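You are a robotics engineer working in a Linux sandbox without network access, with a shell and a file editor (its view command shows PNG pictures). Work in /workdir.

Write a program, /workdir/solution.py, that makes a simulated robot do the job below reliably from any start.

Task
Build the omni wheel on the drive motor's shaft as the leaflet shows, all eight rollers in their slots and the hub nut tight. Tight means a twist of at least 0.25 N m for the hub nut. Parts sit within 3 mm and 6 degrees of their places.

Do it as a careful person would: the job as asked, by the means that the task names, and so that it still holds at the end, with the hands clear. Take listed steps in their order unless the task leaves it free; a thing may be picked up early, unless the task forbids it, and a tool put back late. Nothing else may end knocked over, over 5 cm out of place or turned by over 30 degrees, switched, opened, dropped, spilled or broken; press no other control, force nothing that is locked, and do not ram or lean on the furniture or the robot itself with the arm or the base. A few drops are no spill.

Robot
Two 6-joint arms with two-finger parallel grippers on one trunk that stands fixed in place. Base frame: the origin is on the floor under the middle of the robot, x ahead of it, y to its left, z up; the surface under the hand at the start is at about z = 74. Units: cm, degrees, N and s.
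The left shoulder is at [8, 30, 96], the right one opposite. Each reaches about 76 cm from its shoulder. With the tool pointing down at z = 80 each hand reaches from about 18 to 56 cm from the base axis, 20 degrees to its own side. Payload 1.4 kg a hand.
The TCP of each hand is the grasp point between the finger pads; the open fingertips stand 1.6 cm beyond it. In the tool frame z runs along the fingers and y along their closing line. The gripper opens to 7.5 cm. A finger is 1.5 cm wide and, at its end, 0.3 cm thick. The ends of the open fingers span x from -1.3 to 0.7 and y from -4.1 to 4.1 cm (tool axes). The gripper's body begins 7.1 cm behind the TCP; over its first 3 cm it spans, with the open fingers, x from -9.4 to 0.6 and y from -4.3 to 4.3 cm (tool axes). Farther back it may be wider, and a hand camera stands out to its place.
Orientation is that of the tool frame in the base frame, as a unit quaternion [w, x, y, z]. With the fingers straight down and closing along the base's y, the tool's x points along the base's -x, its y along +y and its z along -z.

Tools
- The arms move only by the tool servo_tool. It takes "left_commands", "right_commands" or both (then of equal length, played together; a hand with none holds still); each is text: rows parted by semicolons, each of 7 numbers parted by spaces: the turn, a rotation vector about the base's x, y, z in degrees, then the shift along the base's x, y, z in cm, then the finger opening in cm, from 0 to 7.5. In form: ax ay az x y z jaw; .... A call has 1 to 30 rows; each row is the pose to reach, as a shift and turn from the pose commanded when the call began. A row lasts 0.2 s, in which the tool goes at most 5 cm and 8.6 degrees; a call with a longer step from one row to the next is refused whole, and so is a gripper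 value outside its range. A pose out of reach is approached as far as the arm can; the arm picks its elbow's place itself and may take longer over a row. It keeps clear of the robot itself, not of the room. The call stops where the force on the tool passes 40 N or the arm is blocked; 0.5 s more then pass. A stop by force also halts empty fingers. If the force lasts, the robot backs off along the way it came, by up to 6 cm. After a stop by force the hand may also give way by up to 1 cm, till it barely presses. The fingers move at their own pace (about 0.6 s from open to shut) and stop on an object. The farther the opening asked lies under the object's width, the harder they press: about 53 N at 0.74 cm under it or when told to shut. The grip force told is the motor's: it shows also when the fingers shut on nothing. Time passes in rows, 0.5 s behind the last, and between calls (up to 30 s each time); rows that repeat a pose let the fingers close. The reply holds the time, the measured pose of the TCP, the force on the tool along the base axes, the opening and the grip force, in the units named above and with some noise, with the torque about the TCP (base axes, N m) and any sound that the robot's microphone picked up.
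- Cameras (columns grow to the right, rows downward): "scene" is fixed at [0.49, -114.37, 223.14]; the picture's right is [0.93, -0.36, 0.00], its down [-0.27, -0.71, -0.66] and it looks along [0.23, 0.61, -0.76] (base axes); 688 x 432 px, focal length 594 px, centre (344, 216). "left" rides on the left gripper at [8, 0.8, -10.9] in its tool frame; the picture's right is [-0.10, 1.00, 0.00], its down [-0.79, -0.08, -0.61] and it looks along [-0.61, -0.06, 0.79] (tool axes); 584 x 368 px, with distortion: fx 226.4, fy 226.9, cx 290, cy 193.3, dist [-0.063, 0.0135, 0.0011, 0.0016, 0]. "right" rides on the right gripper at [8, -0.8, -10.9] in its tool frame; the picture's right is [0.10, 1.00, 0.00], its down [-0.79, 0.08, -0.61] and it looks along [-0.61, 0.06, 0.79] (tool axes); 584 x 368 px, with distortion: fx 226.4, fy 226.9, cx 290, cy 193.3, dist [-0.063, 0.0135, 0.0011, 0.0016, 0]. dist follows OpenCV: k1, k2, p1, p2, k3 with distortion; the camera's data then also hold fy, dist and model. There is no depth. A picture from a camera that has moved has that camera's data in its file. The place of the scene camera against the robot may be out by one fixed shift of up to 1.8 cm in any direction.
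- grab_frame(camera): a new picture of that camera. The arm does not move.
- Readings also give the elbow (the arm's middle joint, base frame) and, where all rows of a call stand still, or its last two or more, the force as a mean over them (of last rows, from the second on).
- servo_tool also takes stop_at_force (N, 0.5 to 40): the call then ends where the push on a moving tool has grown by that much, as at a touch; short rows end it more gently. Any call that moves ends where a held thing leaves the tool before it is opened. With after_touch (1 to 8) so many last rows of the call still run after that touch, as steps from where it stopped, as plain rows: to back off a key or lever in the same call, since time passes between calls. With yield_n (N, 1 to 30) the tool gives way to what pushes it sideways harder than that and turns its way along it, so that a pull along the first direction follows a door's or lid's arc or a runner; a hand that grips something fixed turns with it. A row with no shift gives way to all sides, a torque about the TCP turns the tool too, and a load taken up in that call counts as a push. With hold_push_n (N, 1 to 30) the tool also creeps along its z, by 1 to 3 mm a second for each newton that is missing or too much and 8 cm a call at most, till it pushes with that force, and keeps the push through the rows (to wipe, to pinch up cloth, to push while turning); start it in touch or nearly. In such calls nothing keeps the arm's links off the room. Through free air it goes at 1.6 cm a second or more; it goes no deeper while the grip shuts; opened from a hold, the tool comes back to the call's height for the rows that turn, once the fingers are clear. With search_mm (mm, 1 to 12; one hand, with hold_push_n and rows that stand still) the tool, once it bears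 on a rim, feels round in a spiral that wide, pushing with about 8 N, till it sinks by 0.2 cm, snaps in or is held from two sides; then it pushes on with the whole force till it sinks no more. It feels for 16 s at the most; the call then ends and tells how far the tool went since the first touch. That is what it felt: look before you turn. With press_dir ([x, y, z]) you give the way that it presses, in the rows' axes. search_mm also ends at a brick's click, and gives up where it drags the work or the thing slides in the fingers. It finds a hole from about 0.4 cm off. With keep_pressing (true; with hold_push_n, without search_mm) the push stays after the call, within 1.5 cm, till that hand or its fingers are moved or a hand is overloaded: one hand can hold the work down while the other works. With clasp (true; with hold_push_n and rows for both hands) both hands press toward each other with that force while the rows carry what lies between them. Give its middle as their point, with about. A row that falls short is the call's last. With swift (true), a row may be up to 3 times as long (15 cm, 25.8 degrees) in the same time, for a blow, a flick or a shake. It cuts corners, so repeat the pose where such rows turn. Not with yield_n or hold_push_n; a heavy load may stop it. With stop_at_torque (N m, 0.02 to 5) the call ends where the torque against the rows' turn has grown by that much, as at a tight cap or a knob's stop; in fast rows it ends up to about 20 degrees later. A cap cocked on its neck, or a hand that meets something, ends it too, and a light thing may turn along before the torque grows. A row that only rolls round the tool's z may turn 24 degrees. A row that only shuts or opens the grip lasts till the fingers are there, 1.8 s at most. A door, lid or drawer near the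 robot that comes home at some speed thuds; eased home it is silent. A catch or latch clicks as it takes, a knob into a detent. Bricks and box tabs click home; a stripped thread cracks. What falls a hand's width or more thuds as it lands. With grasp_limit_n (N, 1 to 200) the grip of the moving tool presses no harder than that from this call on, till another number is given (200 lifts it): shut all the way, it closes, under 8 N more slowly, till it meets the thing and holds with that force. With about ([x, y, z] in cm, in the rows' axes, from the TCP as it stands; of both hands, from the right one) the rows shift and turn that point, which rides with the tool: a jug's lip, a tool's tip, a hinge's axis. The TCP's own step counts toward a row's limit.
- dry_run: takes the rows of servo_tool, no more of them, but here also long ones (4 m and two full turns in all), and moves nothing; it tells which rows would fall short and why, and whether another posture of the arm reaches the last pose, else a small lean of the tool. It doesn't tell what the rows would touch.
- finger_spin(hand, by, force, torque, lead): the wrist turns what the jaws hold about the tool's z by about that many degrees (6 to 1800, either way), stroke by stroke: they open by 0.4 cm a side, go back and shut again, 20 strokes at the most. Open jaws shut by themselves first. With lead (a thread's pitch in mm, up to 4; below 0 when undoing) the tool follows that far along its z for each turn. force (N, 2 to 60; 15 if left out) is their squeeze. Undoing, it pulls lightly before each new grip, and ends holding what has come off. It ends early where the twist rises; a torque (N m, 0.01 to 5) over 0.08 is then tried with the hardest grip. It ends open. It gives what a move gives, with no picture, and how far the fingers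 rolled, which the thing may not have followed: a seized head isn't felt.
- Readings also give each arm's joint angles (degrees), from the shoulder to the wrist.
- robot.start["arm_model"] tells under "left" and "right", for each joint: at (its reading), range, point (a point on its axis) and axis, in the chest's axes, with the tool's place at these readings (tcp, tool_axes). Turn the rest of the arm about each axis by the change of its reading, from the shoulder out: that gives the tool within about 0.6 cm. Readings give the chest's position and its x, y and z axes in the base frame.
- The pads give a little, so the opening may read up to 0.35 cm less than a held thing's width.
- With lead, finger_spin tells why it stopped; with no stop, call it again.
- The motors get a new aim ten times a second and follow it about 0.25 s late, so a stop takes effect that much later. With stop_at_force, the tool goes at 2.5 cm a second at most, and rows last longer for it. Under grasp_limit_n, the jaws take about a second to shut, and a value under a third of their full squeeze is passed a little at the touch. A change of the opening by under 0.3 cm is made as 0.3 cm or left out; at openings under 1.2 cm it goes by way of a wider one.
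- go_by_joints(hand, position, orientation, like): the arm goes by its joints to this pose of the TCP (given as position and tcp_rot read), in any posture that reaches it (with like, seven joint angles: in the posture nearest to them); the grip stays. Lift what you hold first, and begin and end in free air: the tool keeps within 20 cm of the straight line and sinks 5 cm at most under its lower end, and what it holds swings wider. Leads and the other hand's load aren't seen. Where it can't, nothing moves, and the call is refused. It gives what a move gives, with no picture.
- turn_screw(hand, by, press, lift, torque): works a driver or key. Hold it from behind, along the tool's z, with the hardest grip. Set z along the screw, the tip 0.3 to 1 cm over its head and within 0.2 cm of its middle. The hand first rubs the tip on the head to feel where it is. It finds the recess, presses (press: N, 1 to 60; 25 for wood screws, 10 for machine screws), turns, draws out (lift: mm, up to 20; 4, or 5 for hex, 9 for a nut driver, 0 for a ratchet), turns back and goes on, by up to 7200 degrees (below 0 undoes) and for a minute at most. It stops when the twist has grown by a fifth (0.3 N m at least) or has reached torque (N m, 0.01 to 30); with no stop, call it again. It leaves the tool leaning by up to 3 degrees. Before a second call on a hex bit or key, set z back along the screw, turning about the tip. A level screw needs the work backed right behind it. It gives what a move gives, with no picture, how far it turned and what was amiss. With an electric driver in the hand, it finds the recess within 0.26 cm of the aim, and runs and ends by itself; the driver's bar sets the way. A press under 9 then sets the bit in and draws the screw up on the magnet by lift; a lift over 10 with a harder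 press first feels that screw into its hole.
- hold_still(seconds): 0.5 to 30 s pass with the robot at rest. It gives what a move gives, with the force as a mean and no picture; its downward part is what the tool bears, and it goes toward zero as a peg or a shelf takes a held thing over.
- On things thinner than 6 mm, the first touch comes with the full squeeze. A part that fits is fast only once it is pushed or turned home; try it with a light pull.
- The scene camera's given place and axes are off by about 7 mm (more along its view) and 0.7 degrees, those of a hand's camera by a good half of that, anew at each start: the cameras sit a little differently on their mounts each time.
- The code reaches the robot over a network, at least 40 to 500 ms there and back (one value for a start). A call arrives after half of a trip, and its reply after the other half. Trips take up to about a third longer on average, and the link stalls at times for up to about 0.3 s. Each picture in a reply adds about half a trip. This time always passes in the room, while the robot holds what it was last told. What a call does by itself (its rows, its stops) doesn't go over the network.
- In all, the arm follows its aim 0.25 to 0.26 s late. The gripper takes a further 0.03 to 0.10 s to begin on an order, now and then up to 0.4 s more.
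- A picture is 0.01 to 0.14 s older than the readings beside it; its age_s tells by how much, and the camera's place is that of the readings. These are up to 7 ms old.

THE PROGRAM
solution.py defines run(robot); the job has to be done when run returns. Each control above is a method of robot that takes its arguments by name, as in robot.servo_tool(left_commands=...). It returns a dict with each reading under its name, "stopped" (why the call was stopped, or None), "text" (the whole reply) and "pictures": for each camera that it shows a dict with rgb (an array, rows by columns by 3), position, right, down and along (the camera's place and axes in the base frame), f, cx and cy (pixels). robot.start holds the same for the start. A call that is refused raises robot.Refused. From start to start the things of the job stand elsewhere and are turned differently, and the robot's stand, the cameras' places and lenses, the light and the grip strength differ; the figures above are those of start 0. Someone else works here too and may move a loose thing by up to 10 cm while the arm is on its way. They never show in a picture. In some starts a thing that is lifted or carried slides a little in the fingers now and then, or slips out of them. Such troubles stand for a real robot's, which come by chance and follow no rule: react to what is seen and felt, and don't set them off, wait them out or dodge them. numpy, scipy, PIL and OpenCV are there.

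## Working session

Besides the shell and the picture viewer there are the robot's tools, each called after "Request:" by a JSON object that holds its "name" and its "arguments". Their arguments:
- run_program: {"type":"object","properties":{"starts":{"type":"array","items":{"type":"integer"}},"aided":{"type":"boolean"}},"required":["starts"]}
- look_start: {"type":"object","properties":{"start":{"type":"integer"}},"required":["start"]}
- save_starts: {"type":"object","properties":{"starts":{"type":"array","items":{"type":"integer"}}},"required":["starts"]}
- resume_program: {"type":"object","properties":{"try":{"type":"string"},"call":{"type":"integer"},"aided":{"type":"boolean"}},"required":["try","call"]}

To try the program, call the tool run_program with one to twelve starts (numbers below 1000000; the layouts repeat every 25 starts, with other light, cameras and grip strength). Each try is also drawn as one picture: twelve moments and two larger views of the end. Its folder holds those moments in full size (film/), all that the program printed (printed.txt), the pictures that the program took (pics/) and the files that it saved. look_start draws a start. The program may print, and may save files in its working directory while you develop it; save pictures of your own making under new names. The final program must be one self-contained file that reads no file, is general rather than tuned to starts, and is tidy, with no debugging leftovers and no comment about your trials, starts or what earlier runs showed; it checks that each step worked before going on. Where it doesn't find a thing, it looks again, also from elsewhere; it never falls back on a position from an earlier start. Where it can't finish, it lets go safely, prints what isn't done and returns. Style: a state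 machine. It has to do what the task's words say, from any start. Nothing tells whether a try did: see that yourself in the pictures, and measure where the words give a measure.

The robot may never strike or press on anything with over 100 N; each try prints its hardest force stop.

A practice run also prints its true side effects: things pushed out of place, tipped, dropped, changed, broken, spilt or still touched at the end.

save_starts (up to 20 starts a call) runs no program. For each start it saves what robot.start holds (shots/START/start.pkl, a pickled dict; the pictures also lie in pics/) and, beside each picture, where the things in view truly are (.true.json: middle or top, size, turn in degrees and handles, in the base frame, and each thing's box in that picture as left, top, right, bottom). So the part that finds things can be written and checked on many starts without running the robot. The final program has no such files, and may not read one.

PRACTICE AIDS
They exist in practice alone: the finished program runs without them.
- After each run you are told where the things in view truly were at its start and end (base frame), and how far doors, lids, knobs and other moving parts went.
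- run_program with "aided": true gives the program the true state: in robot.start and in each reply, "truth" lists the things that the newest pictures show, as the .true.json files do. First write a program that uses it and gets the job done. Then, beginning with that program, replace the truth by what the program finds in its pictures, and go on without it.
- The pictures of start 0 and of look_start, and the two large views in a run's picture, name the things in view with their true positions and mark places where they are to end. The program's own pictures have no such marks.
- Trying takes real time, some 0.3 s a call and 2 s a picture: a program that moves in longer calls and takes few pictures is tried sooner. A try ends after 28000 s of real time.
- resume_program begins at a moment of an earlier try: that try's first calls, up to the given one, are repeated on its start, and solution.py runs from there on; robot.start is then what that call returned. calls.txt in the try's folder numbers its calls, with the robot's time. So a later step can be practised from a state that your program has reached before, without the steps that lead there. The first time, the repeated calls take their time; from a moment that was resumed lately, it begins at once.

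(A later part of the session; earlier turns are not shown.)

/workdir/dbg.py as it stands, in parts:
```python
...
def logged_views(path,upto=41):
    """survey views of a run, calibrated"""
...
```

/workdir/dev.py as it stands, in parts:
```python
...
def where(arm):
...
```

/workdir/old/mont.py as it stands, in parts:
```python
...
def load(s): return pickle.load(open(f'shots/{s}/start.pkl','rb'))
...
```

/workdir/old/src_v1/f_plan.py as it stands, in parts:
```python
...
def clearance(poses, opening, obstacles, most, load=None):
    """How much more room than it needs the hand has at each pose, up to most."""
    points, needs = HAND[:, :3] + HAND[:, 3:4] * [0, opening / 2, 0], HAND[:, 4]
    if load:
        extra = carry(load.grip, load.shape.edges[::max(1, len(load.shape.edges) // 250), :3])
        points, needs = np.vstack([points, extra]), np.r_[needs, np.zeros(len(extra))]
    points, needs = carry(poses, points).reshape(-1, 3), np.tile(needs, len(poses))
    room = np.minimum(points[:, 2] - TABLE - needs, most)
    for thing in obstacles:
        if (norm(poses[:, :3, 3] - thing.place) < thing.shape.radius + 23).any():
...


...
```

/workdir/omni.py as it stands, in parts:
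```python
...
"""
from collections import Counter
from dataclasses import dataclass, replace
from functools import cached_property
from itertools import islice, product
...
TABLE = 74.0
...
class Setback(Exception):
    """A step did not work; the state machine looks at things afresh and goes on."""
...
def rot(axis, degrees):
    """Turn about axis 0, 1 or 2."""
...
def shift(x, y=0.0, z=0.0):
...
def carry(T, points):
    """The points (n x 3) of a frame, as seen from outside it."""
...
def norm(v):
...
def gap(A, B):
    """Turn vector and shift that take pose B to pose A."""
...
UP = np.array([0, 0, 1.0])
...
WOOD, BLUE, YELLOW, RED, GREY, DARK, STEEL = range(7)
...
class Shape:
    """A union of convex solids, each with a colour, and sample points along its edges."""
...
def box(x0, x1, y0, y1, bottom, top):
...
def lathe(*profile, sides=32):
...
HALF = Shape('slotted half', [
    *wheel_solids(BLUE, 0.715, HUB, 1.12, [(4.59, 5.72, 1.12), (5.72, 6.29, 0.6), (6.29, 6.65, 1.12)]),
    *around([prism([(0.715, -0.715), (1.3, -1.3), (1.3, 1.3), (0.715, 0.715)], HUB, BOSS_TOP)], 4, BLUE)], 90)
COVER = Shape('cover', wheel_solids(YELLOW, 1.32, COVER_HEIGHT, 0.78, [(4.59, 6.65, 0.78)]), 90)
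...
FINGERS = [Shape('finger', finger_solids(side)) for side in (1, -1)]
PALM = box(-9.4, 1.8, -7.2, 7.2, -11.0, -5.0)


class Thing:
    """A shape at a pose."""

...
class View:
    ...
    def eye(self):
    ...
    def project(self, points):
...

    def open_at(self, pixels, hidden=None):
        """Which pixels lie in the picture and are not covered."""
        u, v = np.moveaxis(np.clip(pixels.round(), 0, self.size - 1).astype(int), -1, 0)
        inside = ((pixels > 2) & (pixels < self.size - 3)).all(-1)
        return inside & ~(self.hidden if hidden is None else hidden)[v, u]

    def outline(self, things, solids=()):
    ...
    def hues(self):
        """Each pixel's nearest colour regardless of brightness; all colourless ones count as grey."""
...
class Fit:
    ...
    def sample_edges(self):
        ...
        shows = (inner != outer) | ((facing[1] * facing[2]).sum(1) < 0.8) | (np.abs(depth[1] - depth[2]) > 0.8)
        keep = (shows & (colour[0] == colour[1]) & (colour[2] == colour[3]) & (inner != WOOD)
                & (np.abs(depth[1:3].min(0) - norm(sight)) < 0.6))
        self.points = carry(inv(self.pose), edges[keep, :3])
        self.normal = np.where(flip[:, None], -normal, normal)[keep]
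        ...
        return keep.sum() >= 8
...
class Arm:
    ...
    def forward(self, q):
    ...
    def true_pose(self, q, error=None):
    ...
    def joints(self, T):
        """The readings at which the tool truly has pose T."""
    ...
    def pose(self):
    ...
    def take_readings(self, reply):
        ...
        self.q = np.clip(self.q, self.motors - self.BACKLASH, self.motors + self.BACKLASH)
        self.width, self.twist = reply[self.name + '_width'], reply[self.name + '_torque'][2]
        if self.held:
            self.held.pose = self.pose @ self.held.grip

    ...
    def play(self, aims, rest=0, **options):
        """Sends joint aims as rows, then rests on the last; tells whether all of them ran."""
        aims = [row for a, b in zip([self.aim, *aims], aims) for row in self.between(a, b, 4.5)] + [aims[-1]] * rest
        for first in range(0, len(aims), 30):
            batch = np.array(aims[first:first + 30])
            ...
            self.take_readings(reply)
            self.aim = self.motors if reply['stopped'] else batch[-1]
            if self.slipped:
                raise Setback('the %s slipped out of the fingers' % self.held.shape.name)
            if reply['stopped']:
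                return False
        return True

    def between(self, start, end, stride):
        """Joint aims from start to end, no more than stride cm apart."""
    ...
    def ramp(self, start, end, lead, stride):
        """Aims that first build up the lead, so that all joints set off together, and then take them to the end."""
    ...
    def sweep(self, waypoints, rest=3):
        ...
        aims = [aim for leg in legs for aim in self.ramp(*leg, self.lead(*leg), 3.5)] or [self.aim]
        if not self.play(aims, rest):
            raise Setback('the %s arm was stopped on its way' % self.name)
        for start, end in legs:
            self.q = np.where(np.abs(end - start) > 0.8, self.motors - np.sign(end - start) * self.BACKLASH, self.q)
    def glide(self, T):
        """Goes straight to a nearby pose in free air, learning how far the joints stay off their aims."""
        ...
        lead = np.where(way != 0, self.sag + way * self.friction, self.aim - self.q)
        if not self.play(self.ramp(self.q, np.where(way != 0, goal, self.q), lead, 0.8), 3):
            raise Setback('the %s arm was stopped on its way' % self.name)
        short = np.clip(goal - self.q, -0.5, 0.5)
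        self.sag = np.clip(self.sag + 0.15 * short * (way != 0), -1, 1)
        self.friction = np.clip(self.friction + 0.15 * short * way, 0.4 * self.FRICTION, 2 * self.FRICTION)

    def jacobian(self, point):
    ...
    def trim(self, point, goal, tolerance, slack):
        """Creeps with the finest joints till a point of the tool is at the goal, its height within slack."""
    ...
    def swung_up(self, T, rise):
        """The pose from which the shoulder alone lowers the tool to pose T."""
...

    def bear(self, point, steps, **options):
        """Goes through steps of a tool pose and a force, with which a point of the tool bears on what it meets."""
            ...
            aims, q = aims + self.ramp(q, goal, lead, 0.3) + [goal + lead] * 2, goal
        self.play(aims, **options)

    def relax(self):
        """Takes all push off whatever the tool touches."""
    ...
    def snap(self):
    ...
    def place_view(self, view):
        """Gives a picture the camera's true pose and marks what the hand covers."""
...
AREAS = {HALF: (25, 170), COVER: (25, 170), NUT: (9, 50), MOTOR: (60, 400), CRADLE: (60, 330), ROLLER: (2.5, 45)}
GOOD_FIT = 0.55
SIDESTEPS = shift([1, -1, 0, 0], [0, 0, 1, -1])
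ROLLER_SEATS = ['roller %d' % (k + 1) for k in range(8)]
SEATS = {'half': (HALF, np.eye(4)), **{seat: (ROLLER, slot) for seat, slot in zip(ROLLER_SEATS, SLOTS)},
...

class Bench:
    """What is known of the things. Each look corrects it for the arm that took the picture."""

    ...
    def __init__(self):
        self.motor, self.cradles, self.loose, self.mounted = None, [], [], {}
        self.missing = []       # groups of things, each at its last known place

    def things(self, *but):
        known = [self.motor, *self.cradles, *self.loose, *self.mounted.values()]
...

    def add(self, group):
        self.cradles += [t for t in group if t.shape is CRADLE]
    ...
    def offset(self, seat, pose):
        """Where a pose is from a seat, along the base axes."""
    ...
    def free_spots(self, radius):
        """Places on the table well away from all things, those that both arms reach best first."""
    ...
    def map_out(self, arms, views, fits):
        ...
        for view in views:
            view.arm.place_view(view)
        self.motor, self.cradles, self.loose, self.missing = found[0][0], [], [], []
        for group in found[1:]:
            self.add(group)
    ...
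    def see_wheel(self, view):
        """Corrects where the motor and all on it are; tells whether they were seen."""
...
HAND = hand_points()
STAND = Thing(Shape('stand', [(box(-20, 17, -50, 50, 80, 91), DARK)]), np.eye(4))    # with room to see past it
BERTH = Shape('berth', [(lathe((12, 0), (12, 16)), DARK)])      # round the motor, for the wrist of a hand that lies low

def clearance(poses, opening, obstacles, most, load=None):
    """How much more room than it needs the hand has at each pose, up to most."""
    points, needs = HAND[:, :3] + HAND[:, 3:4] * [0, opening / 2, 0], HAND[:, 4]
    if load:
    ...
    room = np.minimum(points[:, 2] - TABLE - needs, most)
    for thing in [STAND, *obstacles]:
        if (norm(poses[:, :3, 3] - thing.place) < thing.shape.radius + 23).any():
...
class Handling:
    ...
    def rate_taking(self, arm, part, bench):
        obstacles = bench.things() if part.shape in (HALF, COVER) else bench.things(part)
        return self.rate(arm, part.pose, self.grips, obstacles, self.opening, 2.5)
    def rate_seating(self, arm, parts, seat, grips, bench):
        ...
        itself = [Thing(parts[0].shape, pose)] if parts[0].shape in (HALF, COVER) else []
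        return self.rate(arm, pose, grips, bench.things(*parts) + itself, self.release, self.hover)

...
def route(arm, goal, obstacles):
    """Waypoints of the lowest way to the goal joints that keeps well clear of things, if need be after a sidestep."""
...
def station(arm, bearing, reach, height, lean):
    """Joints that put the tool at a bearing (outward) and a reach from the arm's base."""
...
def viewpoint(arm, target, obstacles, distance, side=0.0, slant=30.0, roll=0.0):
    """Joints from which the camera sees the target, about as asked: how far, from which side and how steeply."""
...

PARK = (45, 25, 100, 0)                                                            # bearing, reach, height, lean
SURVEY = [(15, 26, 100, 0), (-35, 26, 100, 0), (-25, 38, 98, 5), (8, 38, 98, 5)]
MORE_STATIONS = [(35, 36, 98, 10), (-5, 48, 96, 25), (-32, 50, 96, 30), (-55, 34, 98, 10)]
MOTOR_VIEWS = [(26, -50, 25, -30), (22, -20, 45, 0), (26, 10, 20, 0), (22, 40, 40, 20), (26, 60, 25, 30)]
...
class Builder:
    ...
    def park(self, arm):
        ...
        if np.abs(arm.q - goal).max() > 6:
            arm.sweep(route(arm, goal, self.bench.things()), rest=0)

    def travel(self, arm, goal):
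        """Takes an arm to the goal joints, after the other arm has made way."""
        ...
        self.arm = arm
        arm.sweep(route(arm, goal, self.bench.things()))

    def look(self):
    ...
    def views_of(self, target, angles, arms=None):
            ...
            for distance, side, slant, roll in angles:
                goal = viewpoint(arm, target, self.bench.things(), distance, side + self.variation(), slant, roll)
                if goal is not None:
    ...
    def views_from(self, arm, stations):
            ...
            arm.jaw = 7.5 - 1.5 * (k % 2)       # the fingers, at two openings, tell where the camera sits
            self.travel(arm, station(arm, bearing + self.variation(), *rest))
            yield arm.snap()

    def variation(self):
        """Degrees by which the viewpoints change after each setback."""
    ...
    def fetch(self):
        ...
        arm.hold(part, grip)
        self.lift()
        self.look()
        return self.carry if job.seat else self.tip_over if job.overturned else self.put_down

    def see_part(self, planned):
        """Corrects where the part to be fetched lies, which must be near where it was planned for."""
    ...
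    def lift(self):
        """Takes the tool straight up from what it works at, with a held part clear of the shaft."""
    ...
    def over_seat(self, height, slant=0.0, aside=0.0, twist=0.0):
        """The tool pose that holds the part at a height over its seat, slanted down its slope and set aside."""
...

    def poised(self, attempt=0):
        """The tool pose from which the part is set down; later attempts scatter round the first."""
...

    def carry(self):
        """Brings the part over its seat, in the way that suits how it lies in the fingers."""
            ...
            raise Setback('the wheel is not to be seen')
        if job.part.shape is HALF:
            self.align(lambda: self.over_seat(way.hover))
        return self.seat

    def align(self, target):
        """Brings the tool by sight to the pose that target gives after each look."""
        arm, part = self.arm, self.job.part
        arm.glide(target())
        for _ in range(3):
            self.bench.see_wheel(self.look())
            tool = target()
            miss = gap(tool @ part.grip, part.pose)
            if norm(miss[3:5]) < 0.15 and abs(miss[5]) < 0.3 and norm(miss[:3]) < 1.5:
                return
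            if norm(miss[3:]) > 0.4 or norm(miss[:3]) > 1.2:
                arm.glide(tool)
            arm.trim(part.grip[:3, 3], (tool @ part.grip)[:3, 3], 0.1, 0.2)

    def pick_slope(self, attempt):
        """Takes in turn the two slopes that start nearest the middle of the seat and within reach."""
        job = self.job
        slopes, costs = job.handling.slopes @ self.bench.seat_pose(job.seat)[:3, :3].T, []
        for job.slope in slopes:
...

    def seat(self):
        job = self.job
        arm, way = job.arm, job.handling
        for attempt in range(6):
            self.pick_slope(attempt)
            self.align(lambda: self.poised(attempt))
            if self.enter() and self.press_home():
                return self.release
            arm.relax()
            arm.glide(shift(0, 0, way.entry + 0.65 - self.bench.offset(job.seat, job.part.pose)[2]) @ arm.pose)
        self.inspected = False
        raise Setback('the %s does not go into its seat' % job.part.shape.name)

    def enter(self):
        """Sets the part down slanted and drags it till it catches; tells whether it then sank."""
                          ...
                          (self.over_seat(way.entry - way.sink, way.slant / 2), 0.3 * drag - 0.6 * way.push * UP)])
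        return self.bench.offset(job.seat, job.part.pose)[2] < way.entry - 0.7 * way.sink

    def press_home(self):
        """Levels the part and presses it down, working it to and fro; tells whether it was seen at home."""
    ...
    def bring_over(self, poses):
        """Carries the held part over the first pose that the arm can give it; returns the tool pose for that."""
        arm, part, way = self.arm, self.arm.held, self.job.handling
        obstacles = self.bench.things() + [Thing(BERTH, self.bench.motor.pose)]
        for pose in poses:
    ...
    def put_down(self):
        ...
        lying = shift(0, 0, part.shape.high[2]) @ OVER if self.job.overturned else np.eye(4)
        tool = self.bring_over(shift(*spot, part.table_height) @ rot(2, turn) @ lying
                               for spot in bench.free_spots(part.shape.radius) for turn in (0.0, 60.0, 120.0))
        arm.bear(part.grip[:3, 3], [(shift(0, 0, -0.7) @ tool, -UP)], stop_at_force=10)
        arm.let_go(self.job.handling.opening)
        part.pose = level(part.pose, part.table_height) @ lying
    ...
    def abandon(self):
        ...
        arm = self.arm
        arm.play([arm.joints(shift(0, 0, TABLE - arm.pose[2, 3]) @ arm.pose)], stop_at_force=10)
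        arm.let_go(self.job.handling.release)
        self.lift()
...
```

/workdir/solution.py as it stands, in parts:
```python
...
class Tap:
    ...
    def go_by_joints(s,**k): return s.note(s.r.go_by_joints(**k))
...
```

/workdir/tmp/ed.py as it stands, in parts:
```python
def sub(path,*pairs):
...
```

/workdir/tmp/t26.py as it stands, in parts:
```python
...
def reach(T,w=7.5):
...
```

View /workdir/tmp/m.png

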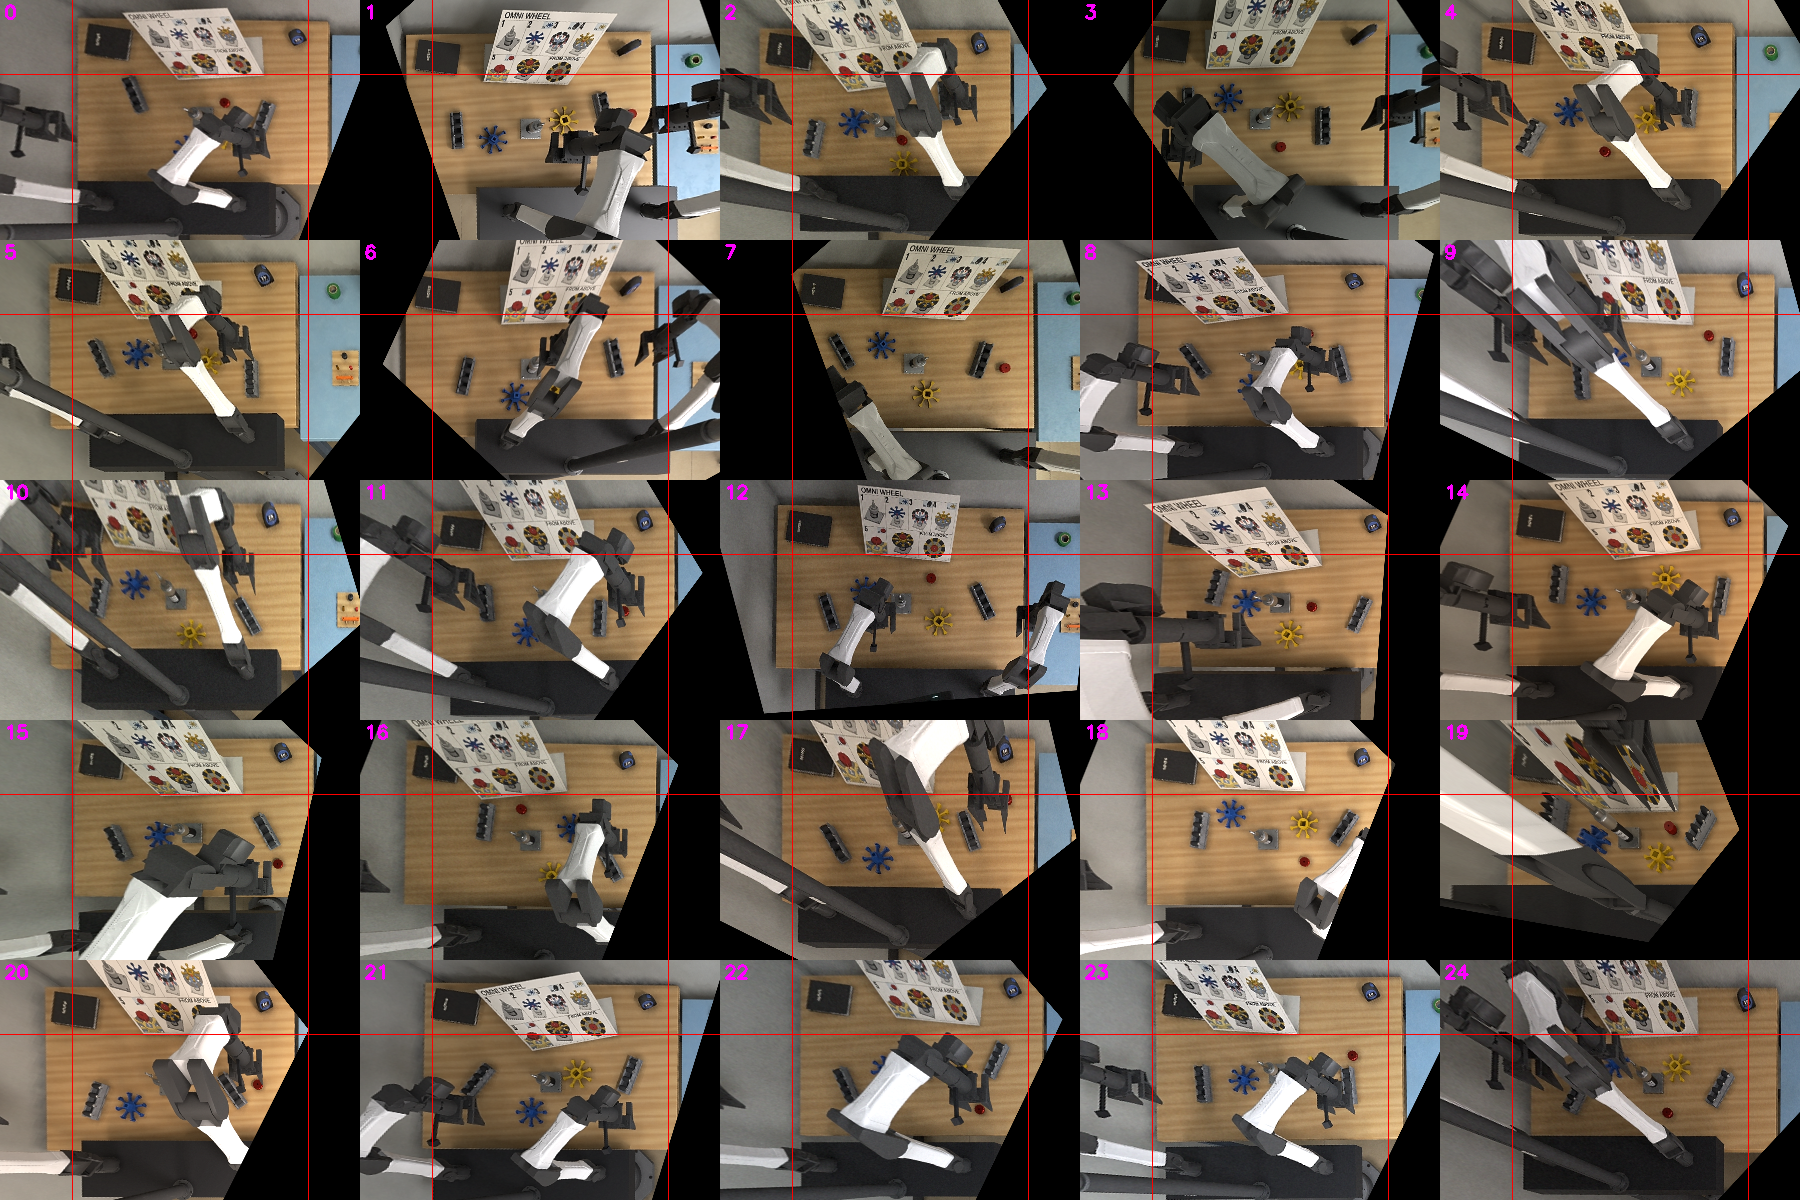

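```bash
cd /workdir/tmp && python - <<'EOF'
import pickle
st=pickle.load(open('/workdir/shots/0/start.pkl','rb'))
m=st['arm_model']['left']
print([(j['range']) for j in m['joints']] if 'joints' in m else m)
EOF
cat > t28.py <<'EOF'
import sys; sys.path.insert(0,'/workdir')
from dbg import *
import glob,re
for run in sorted(glob.glob('/workdir/runs/04[35]_*')):
    b,views=logged_views(run+'/calls.pkl',18)
    out=[]
    for side in (1,-1):
        ys=np.arange(40.,90.)
        grid=np.array([[(x,side*y,TABLE) for x in range(28,68,2)] for y in ys])
        wood=np.zeros(len(ys)); seen=np.zeros(len(ys))
        for v in views:
            px=v.project(grid); ok=v.open_at(px); u,w=np.moveaxis(np.clip(px.round(),0,v.size-1).astype(int),-1,0)
            wood+=(ok&(v.hues[w,u]==WOOD)).sum(1); seen+=ok.sum(1)
        fr=wood/np.maximum(seen,1)
        out.append(''.join(str(min(9,int(f*10))) for f in fr))
    print(run[-3:],int(run[-3:])%25,*out)
EOF
python t28.py
```

```text
{'at': [0.43, 4.53, 0.0, 90.35, 85.04, 90.62, -0.62], 'range': [[-148.0, 173.0], [-88.0, 118.0], [0.0, 0.0], [2.0, 175.0], [-88.0, 88.0], [2.0, 178.0], [-118.0, 118.0]], 'point': [[6.0, 30.0, -4.09], [8.0, 29.98, 0.0], [8.0, 29.98, 0.0], [10.09, 29.97, 26.32], [35.01, 29.78, 30.21], [38.97, 29.76, 22.81], [35.02, 29.82, 19.28]], 'axis': [[0.0, 0.0, -1.0], [0.0074, 1.0, 0.0], [0.0, 0.0, 0.0], [0.0074, 1.0, 0.0], [0.0074, 1.0, 0.0], [1.0, -0.0074, 0.0013], [-0.0014, -0.0109, 0.9999]], 'slides': [False, False, False, False, False, False, False], 'tcp': [30.64, 30.05, 6.18], 'tool_axes': [[-0.9998, 0.0182, -0.0012], [0.0182, 0.9998, 0.0109], [0.0014, 0.0109, -0.9999]]}
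100 0 99999999999999999996222100000000000000000000000000 89999999999999999999999999610000000000000000024665
101 1 89899999766666888888888888889999999222222222222100 99999522100000000000000023332666556662122211100000
102 2 99988755655579999999999999997777777740000000000000 99999997100000000000000000446777776677873210000000
103 3 86555568999999999999999999963000000000000000000000 99999999999655555555554444310033332332332330000000
104 4 99999987766554456788999999999999999852000000000000 99977750000000000000333365665655433310000000000000
105 5 99998765444578899999999999999998777761000000000000 99999630000000000000002335766665654322210000000000
106 6 99998766667778777777788889999999999999722222222223 99998552100000000000000000346787688776664300000000
107 7 66789999999999999999999985322221100000000000000000 88999999999999985554000000000000004443336556662211
108 8 66666777889999999999999999977776300000000000000000 99999999998787555100000000000012222122566666544443
109 9 89999999999999932222222222200000000000000000000000 55555789999998898889999999944444444444444300002333
111 11 56899999999999998877777777776410000000000000000000 99999999999999985555555421000000122222222222100123
113 13 99999999999999999999760000000000000000000000000000 55556778999999999999993000000000000000001356665566
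110 10 99976544346899999999999999999999720000000000000000 99999999999986410000000000000000333566666566552222
112 12 99887655556778777778889999999999996222222222320000 99999998320000000000000033336665666434330000000000
114 14 79999999999996666776772000000000000000000000000000 54444568999999999999999544000000000000000012233377
115 15 66666789999899999999999999974222222222100000000000 89999999999989999995555555544320000000001111101111
116 16 57999999999999999999999999999999999999986431000000 99999532223530000000000022222222223553333333332333
117 17 65667778999999999999999877773000000000000000000000 99999999996443333300000001333332222211222111111111
118 18 45678899999999999999998777700000000000000000000000 89999999999864444000000000023333322566554443343430
119 19 56799999999999999999999999720000000000000000000000 99999999999999999700000000000000000025555555554454
120 20 88888877776656778999887777777777778999962222222223 99998655521000000000000000023556665555654211101000
121 21 89999999999999999987775000000000000000000000000000 66788999999999999999555554444442000003333223223330
122 22 77888999999999999999842222222222222210000000000000 78899999999999998644444000000000013333333334443222
127 2 99888765566679999999999999977777777770000000000000 99999999540000000000000000026666565555555500000000
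```

```bash
cd /workdir/tmp && cat > e1.py <<'EOF'
from ed import sub
sub('c_view.py',"""        keep = (shows & (colour[0] == colour[1]) & (colour[2] == colour[3]) & (inner != WOOD)
                & (np.abs(depth[1:3].min(0) - norm(sight)) < 0.6))
""","""        keep = shows & (colour[0] == colour[1]) & (colour[2] == colour[3])
        keep &= np.abs(depth[1:3].min(0) - norm(sight)) < 0.6
""",
"""    def open_at(self, pixels, hidden=None):
        \"\"\"Which pixels lie in the picture and are not covered.\"\"\"
        u, v = np.moveaxis(np.clip(pixels.round(), 0, self.size - 1).astype(int), -1, 0)
        inside = ((pixels > 2) & (pixels < self.size - 3)).all(-1)
        return inside & ~(self.hidden if hidden is None else hidden)[v, u]
""","""    def sample(self, layer, pixels):
        u, v = np.moveaxis(np.clip(pixels.round(), 0, self.size - 1).astype(int), -1, 0)
        return layer[v, u]

    def open_at(self, pixels, hidden=None):
        \"\"\"Which pixels lie in the picture and are not covered.\"\"\"
        inside = ((pixels > 2) & (pixels < self.size - 3)).all(-1)
        return inside & ~self.sample(self.hidden if hidden is None else hidden, pixels)
""")
sub('d_arm.py',
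"""        self.width, self.twist = reply[self.name + '_width'], reply[self.name + '_torque'][2]
""","""        self.width, self.twist = reply[self.name + '_width'], reply[self.name + '_torque'][2]
        self.posture = reply[self.name + '_joint angles']
""",
"""        aims = [row for a, b in zip([self.aim, *aims], aims) for row in self.between(a, b, 4.5)] + [aims[-1]] * rest
""","""        aims = np.clip(aims, self.LOW - 2, self.HIGH + 2)
        aims = [row for a, b in zip([self.aim, *aims], aims) for row in self.between(a, b, 4.5)] + [aims[-1]] * rest
""",
"""            self.aim = self.motors if reply['stopped'] else batch[-1]
            if self.slipped:
                raise Setback('the %s slipped out of the fingers' % self.held.shape.name)
            if reply['stopped']:
                return False
        return True
""","""            fell_short = 'out of reach' in reply['text']
            self.aim = self.motors if reply['stopped'] or fell_short else batch[-1]
            if self.slipped:
                raise Setback('the %s slipped out of the fingers' % self.held.shape.name)
            if fell_short:
                raise Setback('the %s arm fell short of its aim' % self.name)
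            if reply['stopped'] and 'stop_at_torque' not in options:
                raise Setback('the %s arm was stopped on its way' % self.name)
            if reply['stopped']:
                return False
        return True

    def settle(self):
        \"\"\"Aims the arm at where it is, in free air. Rows count from the aim, which a stop of either arm upsets.\"\"\"
        T = self.forward(self.motors)
        x, y, z, w = Rotation.from_matrix(T[:3, :3]).as_quat().tolist()
        self.aim = self.motors
        with suppress(self.robot.Refused):
            self.take_readings(self.robot.go_by_joints(
                hand=self.name, position=T[:3, 3].tolist(), orientation=[w, x, y, z], like=self.posture))
""",
'''        """Sends joint aims as rows, then rests on the last; tells whether all of them ran."""''',
'''        """Sends joint aims as rows, then rests on the last; tells whether they ran without a stop at torque."""''',
"""        if not self.play(aims, rest):
            raise Setback('the %s arm was stopped on its way' % self.name)
""","""        self.play(aims, rest)
""",
"""        if not self.play(self.ramp(self.q, np.where(way != 0, goal, self.q), lead, 0.8), 3):
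            raise Setback('the %s arm was stopped on its way' % self.name)
        short = np.clip(goal - self.q, -0.5, 0.5)
        self.sag = np.clip(self.sag + 0.15 * short * (way != 0), -1, 1)
        self.friction = np.clip(self.friction + 0.15 * short * way, 0.4 * self.FRICTION, 2 * self.FRICTION)
""","""        self.play(self.ramp(self.q, np.where(way != 0, goal, self.q), lead, 0.8), 3)
        if np.abs(goal - self.q).max() < 1.3:       # else something was in the way
            short = np.clip(goal - self.q, -0.5, 0.5)
            self.sag = np.clip(self.sag + 0.15 * short * (way != 0), -0.7, 0.7)
            self.friction = np.clip(self.friction + 0.15 * short * way, 0.4 * self.FRICTION, 1.8 * self.FRICTION)
""",
"""    def bear(self, point, steps, **options):""","""    def bear(self, point, steps):""",
"""        self.play(aims, **options)

    def relax""","""        self.play(aims)

    def relax""")
sub('a_head.py',"from collections import Counter\n","from collections import Counter\nfrom contextlib import suppress\n")
sub('b_shapes.py',"""PALM = box(-9.4, 1.8, -7.2, 7.2, -11.0, -5.0)
""","""PALM = box(-9.4, 1.8, -7.2, 7.2, -11.0, -5.0)
STAND = Shape('stand', [(box(-20, 17, -50, 50, 80, 91), DARK)])       # the robot's, with room to see past it
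WALL = Shape('wall', [(box(0, 80, 0, 20, TABLE, 130), GREY)])         # along the bench's left edge
BERTH = Shape('berth', [(lathe((12, 0), (12, 16)), DARK)])      # round the motor, for the wrist of a hand that lies low
""")
sub('e_bench.py',"""class Bench:
""","""def left_edge(views):
    \"\"\"How far to the left the table top is seen to reach.\"\"\"
    for y in range(NEAREST_WALL, 100):
        rows = [(view, view.project(np.linspace([28, y, TABLE], [66, y, TABLE], 20))) for view in views]
        hues = np.concatenate([view.sample(view.hues, pixels)[view.open_at(pixels)] for view, pixels in rows])
        if (hues == WOOD).sum() <= 0.35 * len(hues):
            break
    return y


class Bench:
""",
"GOOD_FIT = 0.55\n","GOOD_FIT = 0.55\nNEAREST_WALL = 57\n",
"""        self.missing = []       # groups of things, each at its last known place
""","""        self.missing = []       # groups of things, each at its last known place
        self.wall = NEAREST_WALL
""",
"""    def add(self, group):""","""    def obstacles(self, *but):
        return [Thing(STAND, np.eye(4)), Thing(WALL, shift(0, self.wall)), *self.things(*but)]

    def add(self, group):""",
"""            view.arm.place_view(view)
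        self.motor, self.cradles""","""            view.arm.place_view(view)
        self.wall = left_edge(views)
        self.motor, self.cradles""")
sub('f_plan.py',("STAND = Thing(Shape('stand'","\n\ndef clearance"),"",
"for thing in [STAND, *obstacles]:","for thing in obstacles:",
"obstacles = bench.things() if part.shape in (HALF, COVER) else bench.things(part)","obstacles = bench.obstacles() if part.shape in (HALF, COVER) else bench.obstacles(part)",
"bench.things(*parts) + itself","bench.obstacles(*parts) + itself")
sub('g_task.py',"PARK = (45, 25, 100, 0) ","PARK = (35, 25, 100, 0) ",
"MORE_STATIONS = [(35, 36, 98, 10)","MORE_STATIONS = [(25, 34, 98, 10)",
"route(arm, goal, self.bench.things()), rest=0)","route(arm, goal, self.bench.obstacles()), rest=0)",
"route(arm, goal, self.bench.things()))","route(arm, goal, self.bench.obstacles()))",
"viewpoint(arm, target, self.bench.things(), distance, side + self.variation(), slant, roll)","viewpoint(arm, target, self.bench.obstacles(), distance, side + self.variation(), slant, roll)",
"""            self.travel(arm, station(arm, bearing + self.variation(), *rest))
            yield arm.snap()
""","""            goal = station(arm, bearing + self.variation(), *rest)
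            if clearance(arm.true_pose(goal)[None], arm.jaw, self.bench.obstacles(), 1)[0] > 0:
                self.travel(arm, goal)
                yield arm.snap()
""",
("""    def poised(self, attempt=0):""","""    def carry(self):"""),
'''    def poised(self):
        """The tool pose from which the part is set down."""
        way = self.job.handling
        return self.arm.swung_up(self.over_seat(way.entry, way.slant, way.aside), 0.65)

    def height(self):
        """How far the part is above its seat."""
        return self.bench.offset(self.job.seat, self.job.part.pose)[2]

''',
("""        if job.part.shape is HALF:
            self.align""","""    def pick_slope"""),
'''        return self.seat

    def align(self, target):
        """Brings the tool by sight to the pose that target gives after each look; tells whether the way was free."""
        arm, part = self.arm, self.job.part
        arm.glide(target())
        for _ in range(3):
            self.bench.see_wheel(self.look())
            tool = target()
            miss = gap(tool @ part.grip, part.pose)
            if miss[5] < -1.2:
                return False
            if norm(miss[3:5]) < 0.15 and abs(miss[5]) < 0.3 and norm(miss[:3]) < 1.5:
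                break
            if norm(miss[3:]) > 0.4 or norm(miss[:3]) > 1.2:
                arm.glide(tool)
            arm.trim(part.grip[:3, 3], (tool @ part.grip)[:3, 3], 0.1, 0.2)
        return True

''',
("""    def seat(self):""","""        self.inspected = False
        raise Setback('the %s does not go"""),
'''    def seat(self):
        """Tries to put the part into its seat; later attempts scatter round the first."""
        job = self.job
        arm, way = job.arm, job.handling
        for attempt in range(6):
            scatter = shift(*rot(2, 137.0 * attempt)[:3, 0] * 0.15 * (attempt > 1))
            if job.part.shape is HALF and self.height() > way.hover - 1.2:      # it has yet to pass the stud
                self.align(lambda: scatter @ self.over_seat(way.hover))
            self.pick_slope(attempt)
            if self.align(lambda: scatter @ self.poised()) and self.enter() and self.press_home():
                return self.release
            arm.relax()
            arm.glide(shift(0, 0, max(way.entry + 0.65 - self.height(), 0.6)) @ arm.pose)
''',
"return self.bench.offset(job.seat, job.part.pose)[2] < way.entry - 0.7 * way.sink","return self.height() < way.entry - 0.7 * way.sink",
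"""        self.lift()
        if arm.held:
            return self.put_down if""","""        self.lift()
        for each in self.arms:
            each.settle()
        if arm.held:
            return self.put_down if""",
"obstacles = self.bench.things() + [Thing(BERTH","obstacles = self.bench.obstacles() + [Thing(BERTH",
"""        tool = self.bring_over(shift(*spot, part.table_height) @ rot(2, turn) @ lying
                               for spot in bench.free_spots(part.shape.radius) for turn in (0.0, 60.0, 120.0))
        arm.bear(part.grip[:3, 3], [(shift(0, 0, -0.7) @ tool, -UP)], stop_at_force=10)
""","""        options = product((0, 0.6, 1.5), bench.free_spots(part.shape.radius), (0.0, 60.0, 120.0))
        tool = self.bring_over(shift(*spot, part.table_height + drop) @ rot(2, turn) @ lying
                               for drop, spot, turn in options)
        arm.bear(part.grip[:3, 3], [(shift(0, 0, -0.5) @ tool, -UP)])
""",
"""        arm.play([arm.joints(shift(0, 0, TABLE - arm.pose[2, 3]) @ arm.pose)], stop_at_force=10)
""","""        with suppress(Setback):
            arm.play([arm.joints(shift(0, 0, TABLE - arm.pose[2, 3]) @ arm.pose)], stop_at_force=10)
""")
EOF
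python e1.py && ../build.sh && awk 'length>120{print FILENAME": "FNR}' ../src/*.py; grep -n "self.play(\|arm.play(" ../omni.py; cd /workdir; python -c "
import time;t=time.time();import omni;print(time.time()-t)"
```

```text
680:        self.play(aims, rest)
691:        self.play(self.ramp(self.q, np.where(way != 0, goal, self.q), lead, 0.8), 3)
719:            self.play([self.aim + way * np.minimum(3 * size, 0.8 * np.maximum(stuck, 0) + 0.7 * size)], 2)
731:        self.play(self.between(self.aim, aim, 0.45), 2)
740:        self.play(aims)
744:        self.play(self.between(self.aim, self.q + self.sag, 0.6), 1)
748:        self.play([self.aim], 2, grasp_limit_n=force)
758:        self.play([self.aim], 2)
1720:        free = arm.play([b + arm.lead(a, b) + push for a, b in zip(joints, joints[1:])], 2, stop_at_torque=0.25)
1733:            arm.play([goal + arm.lead(arm.q, goal)], 2)
1809:            arm.play([arm.joints(shift(0, 0, TABLE - arm.pose[2, 3]) @ arm.pose)], stop_at_force=10)
0.9603514671325684
```

```bash
cd /workdir && awk '/@31[0-9]|@32[0-9]/{p=1} p' runs/045_start118/dev.txt | head -60 | cut -c1-150; echo ------; awk '/SEAT @139/{p=1} /RELEASE/{if(p)exit} p' runs/045_start120/dev.txt | grep -v "fit " | cut -c1-130
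```

```text
SEAT @311 t=553
   glide 312 off[0.21 0.15 1.90] rot[0.46 -6.75 -0.04] f[-1.7, 0.6, -0.8] w2.41 tw0.02
   fit 313 roller q1.00 n23 e21 b-0.20 [-0.10 0.11 0.07 -0.04 -0.02 0.03] 
   fit 313 slotted half q0.80 n389 e224 b0.06 [-0.17 0.04 -0.21 -0.15 -0.32 0.02] 
   => seen off[-0.05 0.03 1.92] rot[0.37 -6.75 0.24] f[-1.7, 0.6, -0.8] w2.41 tw0.02
   trim 315 off[0.14 0.11 1.93] rot[0.50 -6.77 -0.15] f[-1.2, 0.6, 0.2] w2.41 tw0.00
   fit 316 roller q1.00 n23 e22 b-0.28 [-0.03 0.05 0.06 -0.03 -0.01 0.03] 
   fit 316 slotted half q0.79 n382 e216 b0.06 [-0.08 -0.07 -0.11 0.00 0.00 0.01] 
   => seen off[0.18 0.11 1.95] rot[0.39 -6.82 0.02] f[-1.2, 0.6, 0.2] w2.41 tw0.00
   dip 317 off[0.18 0.19 1.25] rot[0.01 -6.96 0.01] f[-1.1, 1.0, 0.3] w2.41 tw0.02
   bear 318 off[-0.22 0.00 0.44] rot[0.24 -3.31 0.12] f[2.2, -1.7, 1.1] w2.41 tw-0.07
   ENTER True
   bear 319 off[0.06 -0.04 -0.13] rot[-0.18 -0.15 0.19] f[1.2, -1.1, 3.1] w2.41 tw-0.02
   fit 320 roller q0.75 n13 e8 b-0.15 [-0.03 0.04 -0.05 0.00 0.00 -0.00] 
   fit 320 slotted half q0.77 n326 e208 b0.01 [-1.19 -1.48 -0.14 -0.03 -0.03 0.06] 
   => seen off[0.04 -0.02 0.01] rot[-2.07 -0.34 0.35] f[1.2, -1.1, 3.1] w2.41 tw-0.02
   PRESS True
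RELEASE @320 t=566
   relax 321 f[1.2, -0.6, 1.3] w2.41 tw-0.02
   let_go 322 f[0.3, 0.1, 0.6] w3.12 tw0.00
   glide 323 f[0.6, 0.0, -0.7] w3.12 tw0.01
   fit 324 slotted half q0.81 n402 e243 b0.02 [1.03 1.17 -0.16 0.16 -0.10 0.02] 
   fit 324 roller q0.91 n32 e19 b-0.04 [-0.45 0.45 -0.33 -0.00 -0.00 0.01] 
   seated roller 4 True [0.01 0.00 0.01]
CHOOSE @324 t=571
INSPECT @324 t=571
   sweep 325 f[-2.2, 1.2, -0.5] w3.12 tw0.02
   fit 326 slotted half q0.75 n489 e247 b-0.02 [0.05 0.40 0.13 -0.00 0.15 -0.07] 
   fit 326 slotted half q0.73 n260 e156 b0.01 [-0.37 -0.33 -0.04 -0.02 0.00 0.06] x2
   seated half True [-0.02 0.00 0.06]
   fit 326 roller q0.92 n30 e17 b-0.01 [-0.67 -0.00 -0.26 0.01 0.01 -0.01] 
   seated roller 1 True [0.01 -0.01 -0.01]
   fit 326 roller q0.93 n34 e21 b0.11 [-0.80 -0.81 -0.27 0.01 0.07 -0.08] 
   seated roller 2 True [0.04 -0.06 -0.08]
   fit 326 roller q1.00 n19 e12 b-0.03 [0.09 -0.09 0.20 -0.02 -0.03 -0.05] 
   seated roller 8 True [-0.03 -0.00 -0.05]
   fit 326 roller q0.94 n24 e13 b-0.16 [-0.01 0.50 -0.79 0.02 0.04 0.05] 
   seated roller 7 True [0.02 0.04 0.05]
   fit 326 roller q0.91 n31 e20 b-0.07 [-0.54 -0.54 -0.24 -0.02 -0.01 -0.03] 
   seated roller 6 True [-0.00 -0.02 -0.03]
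   fit 326 roller q0.82 n44 e23 b-0.08 [0.13 0.01 -0.23 0.02 0.00 0.04] 
   seated roller 5 True [-0.00 0.02 0.04]
   fit 326 roller q0.91 n22 e11 b0.06 [-0.01 -0.30 -0.17 -0.01 -0.01 0.01] 
   seated roller 3 True [0.01 0.01 0.01]
   fit 326 roller q0.69 n24 e7 b0.04 [0.20 -0.19 -0.00 0.01 0.05 0.11] x2
   seated roller 4 True [-0.05 -0.03 0.11]
CHOOSE @326 t=577
 job right cover [58.51 -12.55 74.00] -> cover cost 0.6 lean 30 roll 0
FETCH @326 t=577
   sweep 327 f[1.1, 0.9, 0.2] w3.12 tw-0.06
   sweep 328 f[-1.0, -0.6, 0.5] w6.61 tw-0.01
   fit 329 cover q0.11 n325 e-161 b-0.18 [-0.06 0.03 -0.96 -0.61 1.51 -0.02] x6
** SETBACK 329 the cover is not where it was
RECOVER @329 t=589
   relax 330 f[-1.8, -0.6, -0.9] w6.61 tw-0.03
   glide 331 f[0.5, 1.0, -1.2] w6.61 tw0.01
CHOOSE @331 t=593
SEARCH @331 t=593
   sweep 332 f[0.2, -0.7, -1.3] w6.61 tw0.00
   fit 333 cover q0.92 n153 e117 b-0.13 [-0.11 0.46 -1.15 7.74 -2.31 -0.19] x2
------
SEAT @139 t=297
   glide 140 off[0.13 -0.15 2.13] rot[-0.63 -6.00 0.11] f[-2.7, -0.2, 0.8] w2.40 tw0.00
   => seen off[0.31 -0.25 2.08] rot[-0.58 -6.56 0.50] f[-2.7, -0.2, 0.8] w2.40 tw0.00
   trim 142 off[0.15 -0.12 2.05] rot[-0.56 -6.67 0.39] f[-2.6, 1.8, -0.9] w2.40 tw-0.02
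   => seen off[0.12 -0.14 2.04] rot[-0.54 -6.46 0.39] f[-2.6, 1.8, -0.9] w2.40 tw-0.02
   dip 144 off[0.30 -0.02 1.13] rot[-0.07 -7.62 0.28] f[-1.4, 0.9, 0.8] w2.40 tw-0.05
   bear 145 off[-0.21 -0.02 0.40] rot[-0.18 -3.20 -0.39] f[2.2, -0.6, 1.0] w2.40 tw-0.01
   ENTER True
   bear 146 off[0.09 -0.05 -0.10] rot[0.21 -0.21 0.07] f[2.4, 0.1, 2.1] w2.40 tw0.00
   => seen off[0.16 -0.04 -0.06] rot[0.32 -0.54 0.70] f[2.4, 0.1, 2.1] w2.40 tw0.00
   bear 148 off[0.03 0.04 -0.04] rot[0.09 0.02 1.20] f[2.1, 0.9, 1.2] w2.40 tw-0.11
   => seen off[0.04 0.03 -0.04] rot[0.06 0.18 0.97] f[2.1, 0.9, 1.2] w2.40 tw-0.11
   bear 150 off[0.01 -0.03 -0.14] rot[0.17 -0.18 -1.47] f[-1.6, 0.8, 1.6] w2.40 tw0.12
   => seen off[0.01 -0.03 -0.14] rot[0.17 -0.18 -1.47] f[-1.6, 0.8, 1.6] w2.40 tw0.12
   bear 152 off[0.10 -0.03 -0.05] rot[-0.01 -0.25 0.09] f[1.5, -1.1, 1.8] w2.40 tw-0.06
   => seen off[0.09 -0.02 -0.06] rot[0.02 -0.62 0.25] f[1.5, -1.1, 1.8] w2.40 tw-0.06
   PRESS False
   relax 154 off[0.09 -0.02 -0.11] rot[0.05 -0.64 0.33] f[-0.6, -1.2, 0.7] w2.40 tw0.01
   glide 155 off[0.08 0.01 2.00] rot[-0.00 -0.56 0.33] f[0.0, 0.1, -1.3] w2.40 tw-0.01
   glide 156 off[-0.44 -0.12 2.01] rot[-0.59 7.65 -0.22] f[1.9, -0.1, -0.7] w2.40 tw0.02
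   => seen off[-0.54 -0.13 1.92] rot[-0.52 7.90 -0.49] f[1.9, -0.1, -0.7] w2.40 tw0.02
   dip 158 off[-0.29 0.08 0.99] rot[0.29 7.11 -0.58] f[0.5, 0.1, 2.0] w2.40 tw-0.01
   bear 159 off[0.28 0.02 0.10] rot[0.30 2.69 0.28] f[-1.8, 0.4, 0.5] w2.40 tw0.06
   ENTER True
   bear 160 off[0.10 -0.00 -0.22] rot[0.19 0.05 -0.07] f[-1.8, 0.9, 1.9] w2.40 tw-0.02
   => seen off[0.10 -0.00 -0.22] rot[0.19 0.05 -0.07] f[-1.8, 0.9, 1.9] w2.40 tw-0.02
   bear 162 off[0.12 0.03 -0.23] rot[0.01 -0.31 1.35] f[0.3, 0.4, 4.2] w2.40 tw-0.12
   => seen off[0.12 0.03 -0.23] rot[0.01 -0.31 1.35] f[0.3, 0.4, 4.2] w2.40 tw-0.12
   bear 164 off[0.04 -0.03 -0.29] rot[0.17 -0.50 -1.60] f[-1.9, 0.3, 0.5] w2.40 tw0.09
   => seen off[0.04 -0.03 -0.29] rot[0.17 -0.50 -1.60] f[-1.9, 0.3, 0.5] w2.40 tw0.09
   bear 166 off[0.10 -0.03 -0.17] rot[-0.09 -0.34 -0.04] f[2.8, 0.0, 1.4] w2.40 tw-0.02
   => seen off[0.10 -0.03 -0.17] rot[-0.09 -0.34 -0.04] f[2.8, 0.0, 1.4] w2.40 tw-0.02
   PRESS False
   relax 168 off[0.11 -0.02 -0.19] rot[-0.07 -0.37 -0.04] f[0.5, 0.3, 1.4] w2.40 tw-0.04
   glide 169 off[0.08 -0.01 2.03] rot[-0.00 -0.47 -0.04] f[-0.4, -0.6, -1.6] w2.40 tw0.01
   glide 170 off[0.05 0.09 1.99] rot[-0.71 -6.23 -0.04] f[-2.1, 0.7, -0.3] w2.40 tw-0.01
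   => seen off[0.10 0.10 2.07] rot[-0.90 -6.29 0.15] f[-2.1, 0.7, -0.3] w2.40 tw-0.01
   dip 172 off[0.27 0.27 1.23] rot[-0.15 -7.49 0.26] f[-2.9, 1.1, -1.2] w2.40 tw0.02
   bear 173 off[-0.14 -0.05 0.31] rot[-0.22 -3.07 -0.26] f[1.4, -0.5, 0.3] w2.40 tw0.01
   ENTER True
   bear 174 off[0.08 -0.03 -0.07] rot[-0.28 -0.24 -0.02] f[2.6, 0.5, 1.4] w2.40 tw-0.02
   => seen off[0.12 -0.02 -0.05] rot[-0.22 -0.46 0.20] f[2.6, 0.5, 1.4] w2.40 tw-0.02
   bear 176 off[0.17 0.02 -0.17] rot[0.03 -0.55 1.17] f[1.6, 0.7, 4.1] w2.40 tw-0.12
   => seen off[0.17 0.02 -0.17] rot[0.03 -0.55 1.17] f[1.6, 0.7, 4.1] w2.40 tw-0.12
   bear 178 off[-0.24 -0.06 -0.13] rot[0.08 0.29 -1.70] f[-4.9, 2.2, 2.4] w2.40 tw0.04
   => seen off[-0.26 -0.08 -0.14] rot[0.03 0.12 -2.04] f[-4.9, 2.2, 2.4] w2.40 tw0.04
   bear 180 off[0.42 0.07 -0.08] rot[0.33 -0.97 0.15] f[5.6, -2.2, 1.7] w2.40 tw0.06
   => seen off[0.42 0.07 -0.08] rot[0.33 -0.97 0.15] f[5.6, -2.2, 1.7] w2.40 tw0.06
   PRESS False
   relax 182 off[0.32 0.01 -0.04] rot[0.16 -0.67 0.27] f[0.0, 0.0, 0.9] w2.40 tw0.03
   glide 183 off[0.33 0.05 2.09] rot[0.24 -0.78 0.27] f[0.1, -0.8, -1.5] w2.40 tw-0.01
   glide 184 off[-0.37 -0.29 2.10] rot[-0.45 7.74 -0.08] f[1.4, -1.4, -0.4] w2.40 tw0.01
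   => seen off[-0.57 -0.22 2.05] rot[-0.74 8.11 -1.49] f[1.4, -1.4, -0.4] w2.40 tw0.01
   glide 186 off[-0.54 -0.14 2.07] rot[-0.45 8.06 -0.78] f[1.2, -0.2, 0.2] w2.40 tw0.02
   trim 187 off[-0.37 -0.12 2.01] rot[-0.21 7.88 -0.30] f[3.0, -0.6, -1.1] w2.40 tw-0.04
   => seen off[-0.40 -0.11 2.01] rot[-0.27 7.91 -0.38] f[3.0, -0.6, -1.1] w2.40 tw-0.04
   dip 189 off[-0.14 0.04 1.04] rot[0.63 6.96 -0.27] f[-0.1, -0.5, 0.9] w2.40 tw0.02
   bear 190 off[0.18 0.02 0.04] rot[0.35 3.22 0.39] f[-1.5, 0.6, -0.2] w2.40 tw0.01
   ENTER True
   bear 191 off[0.04 0.00 -0.16] rot[0.01 -0.26 -0.08] f[-1.6, 0.4, 2.1] w2.40 tw0.01
   => seen off[0.08 -0.05 0.02] rot[-0.43 -0.32 -0.24] f[-1.6, 0.4, 2.1] w2.40 tw0.01
   PRESS True
```

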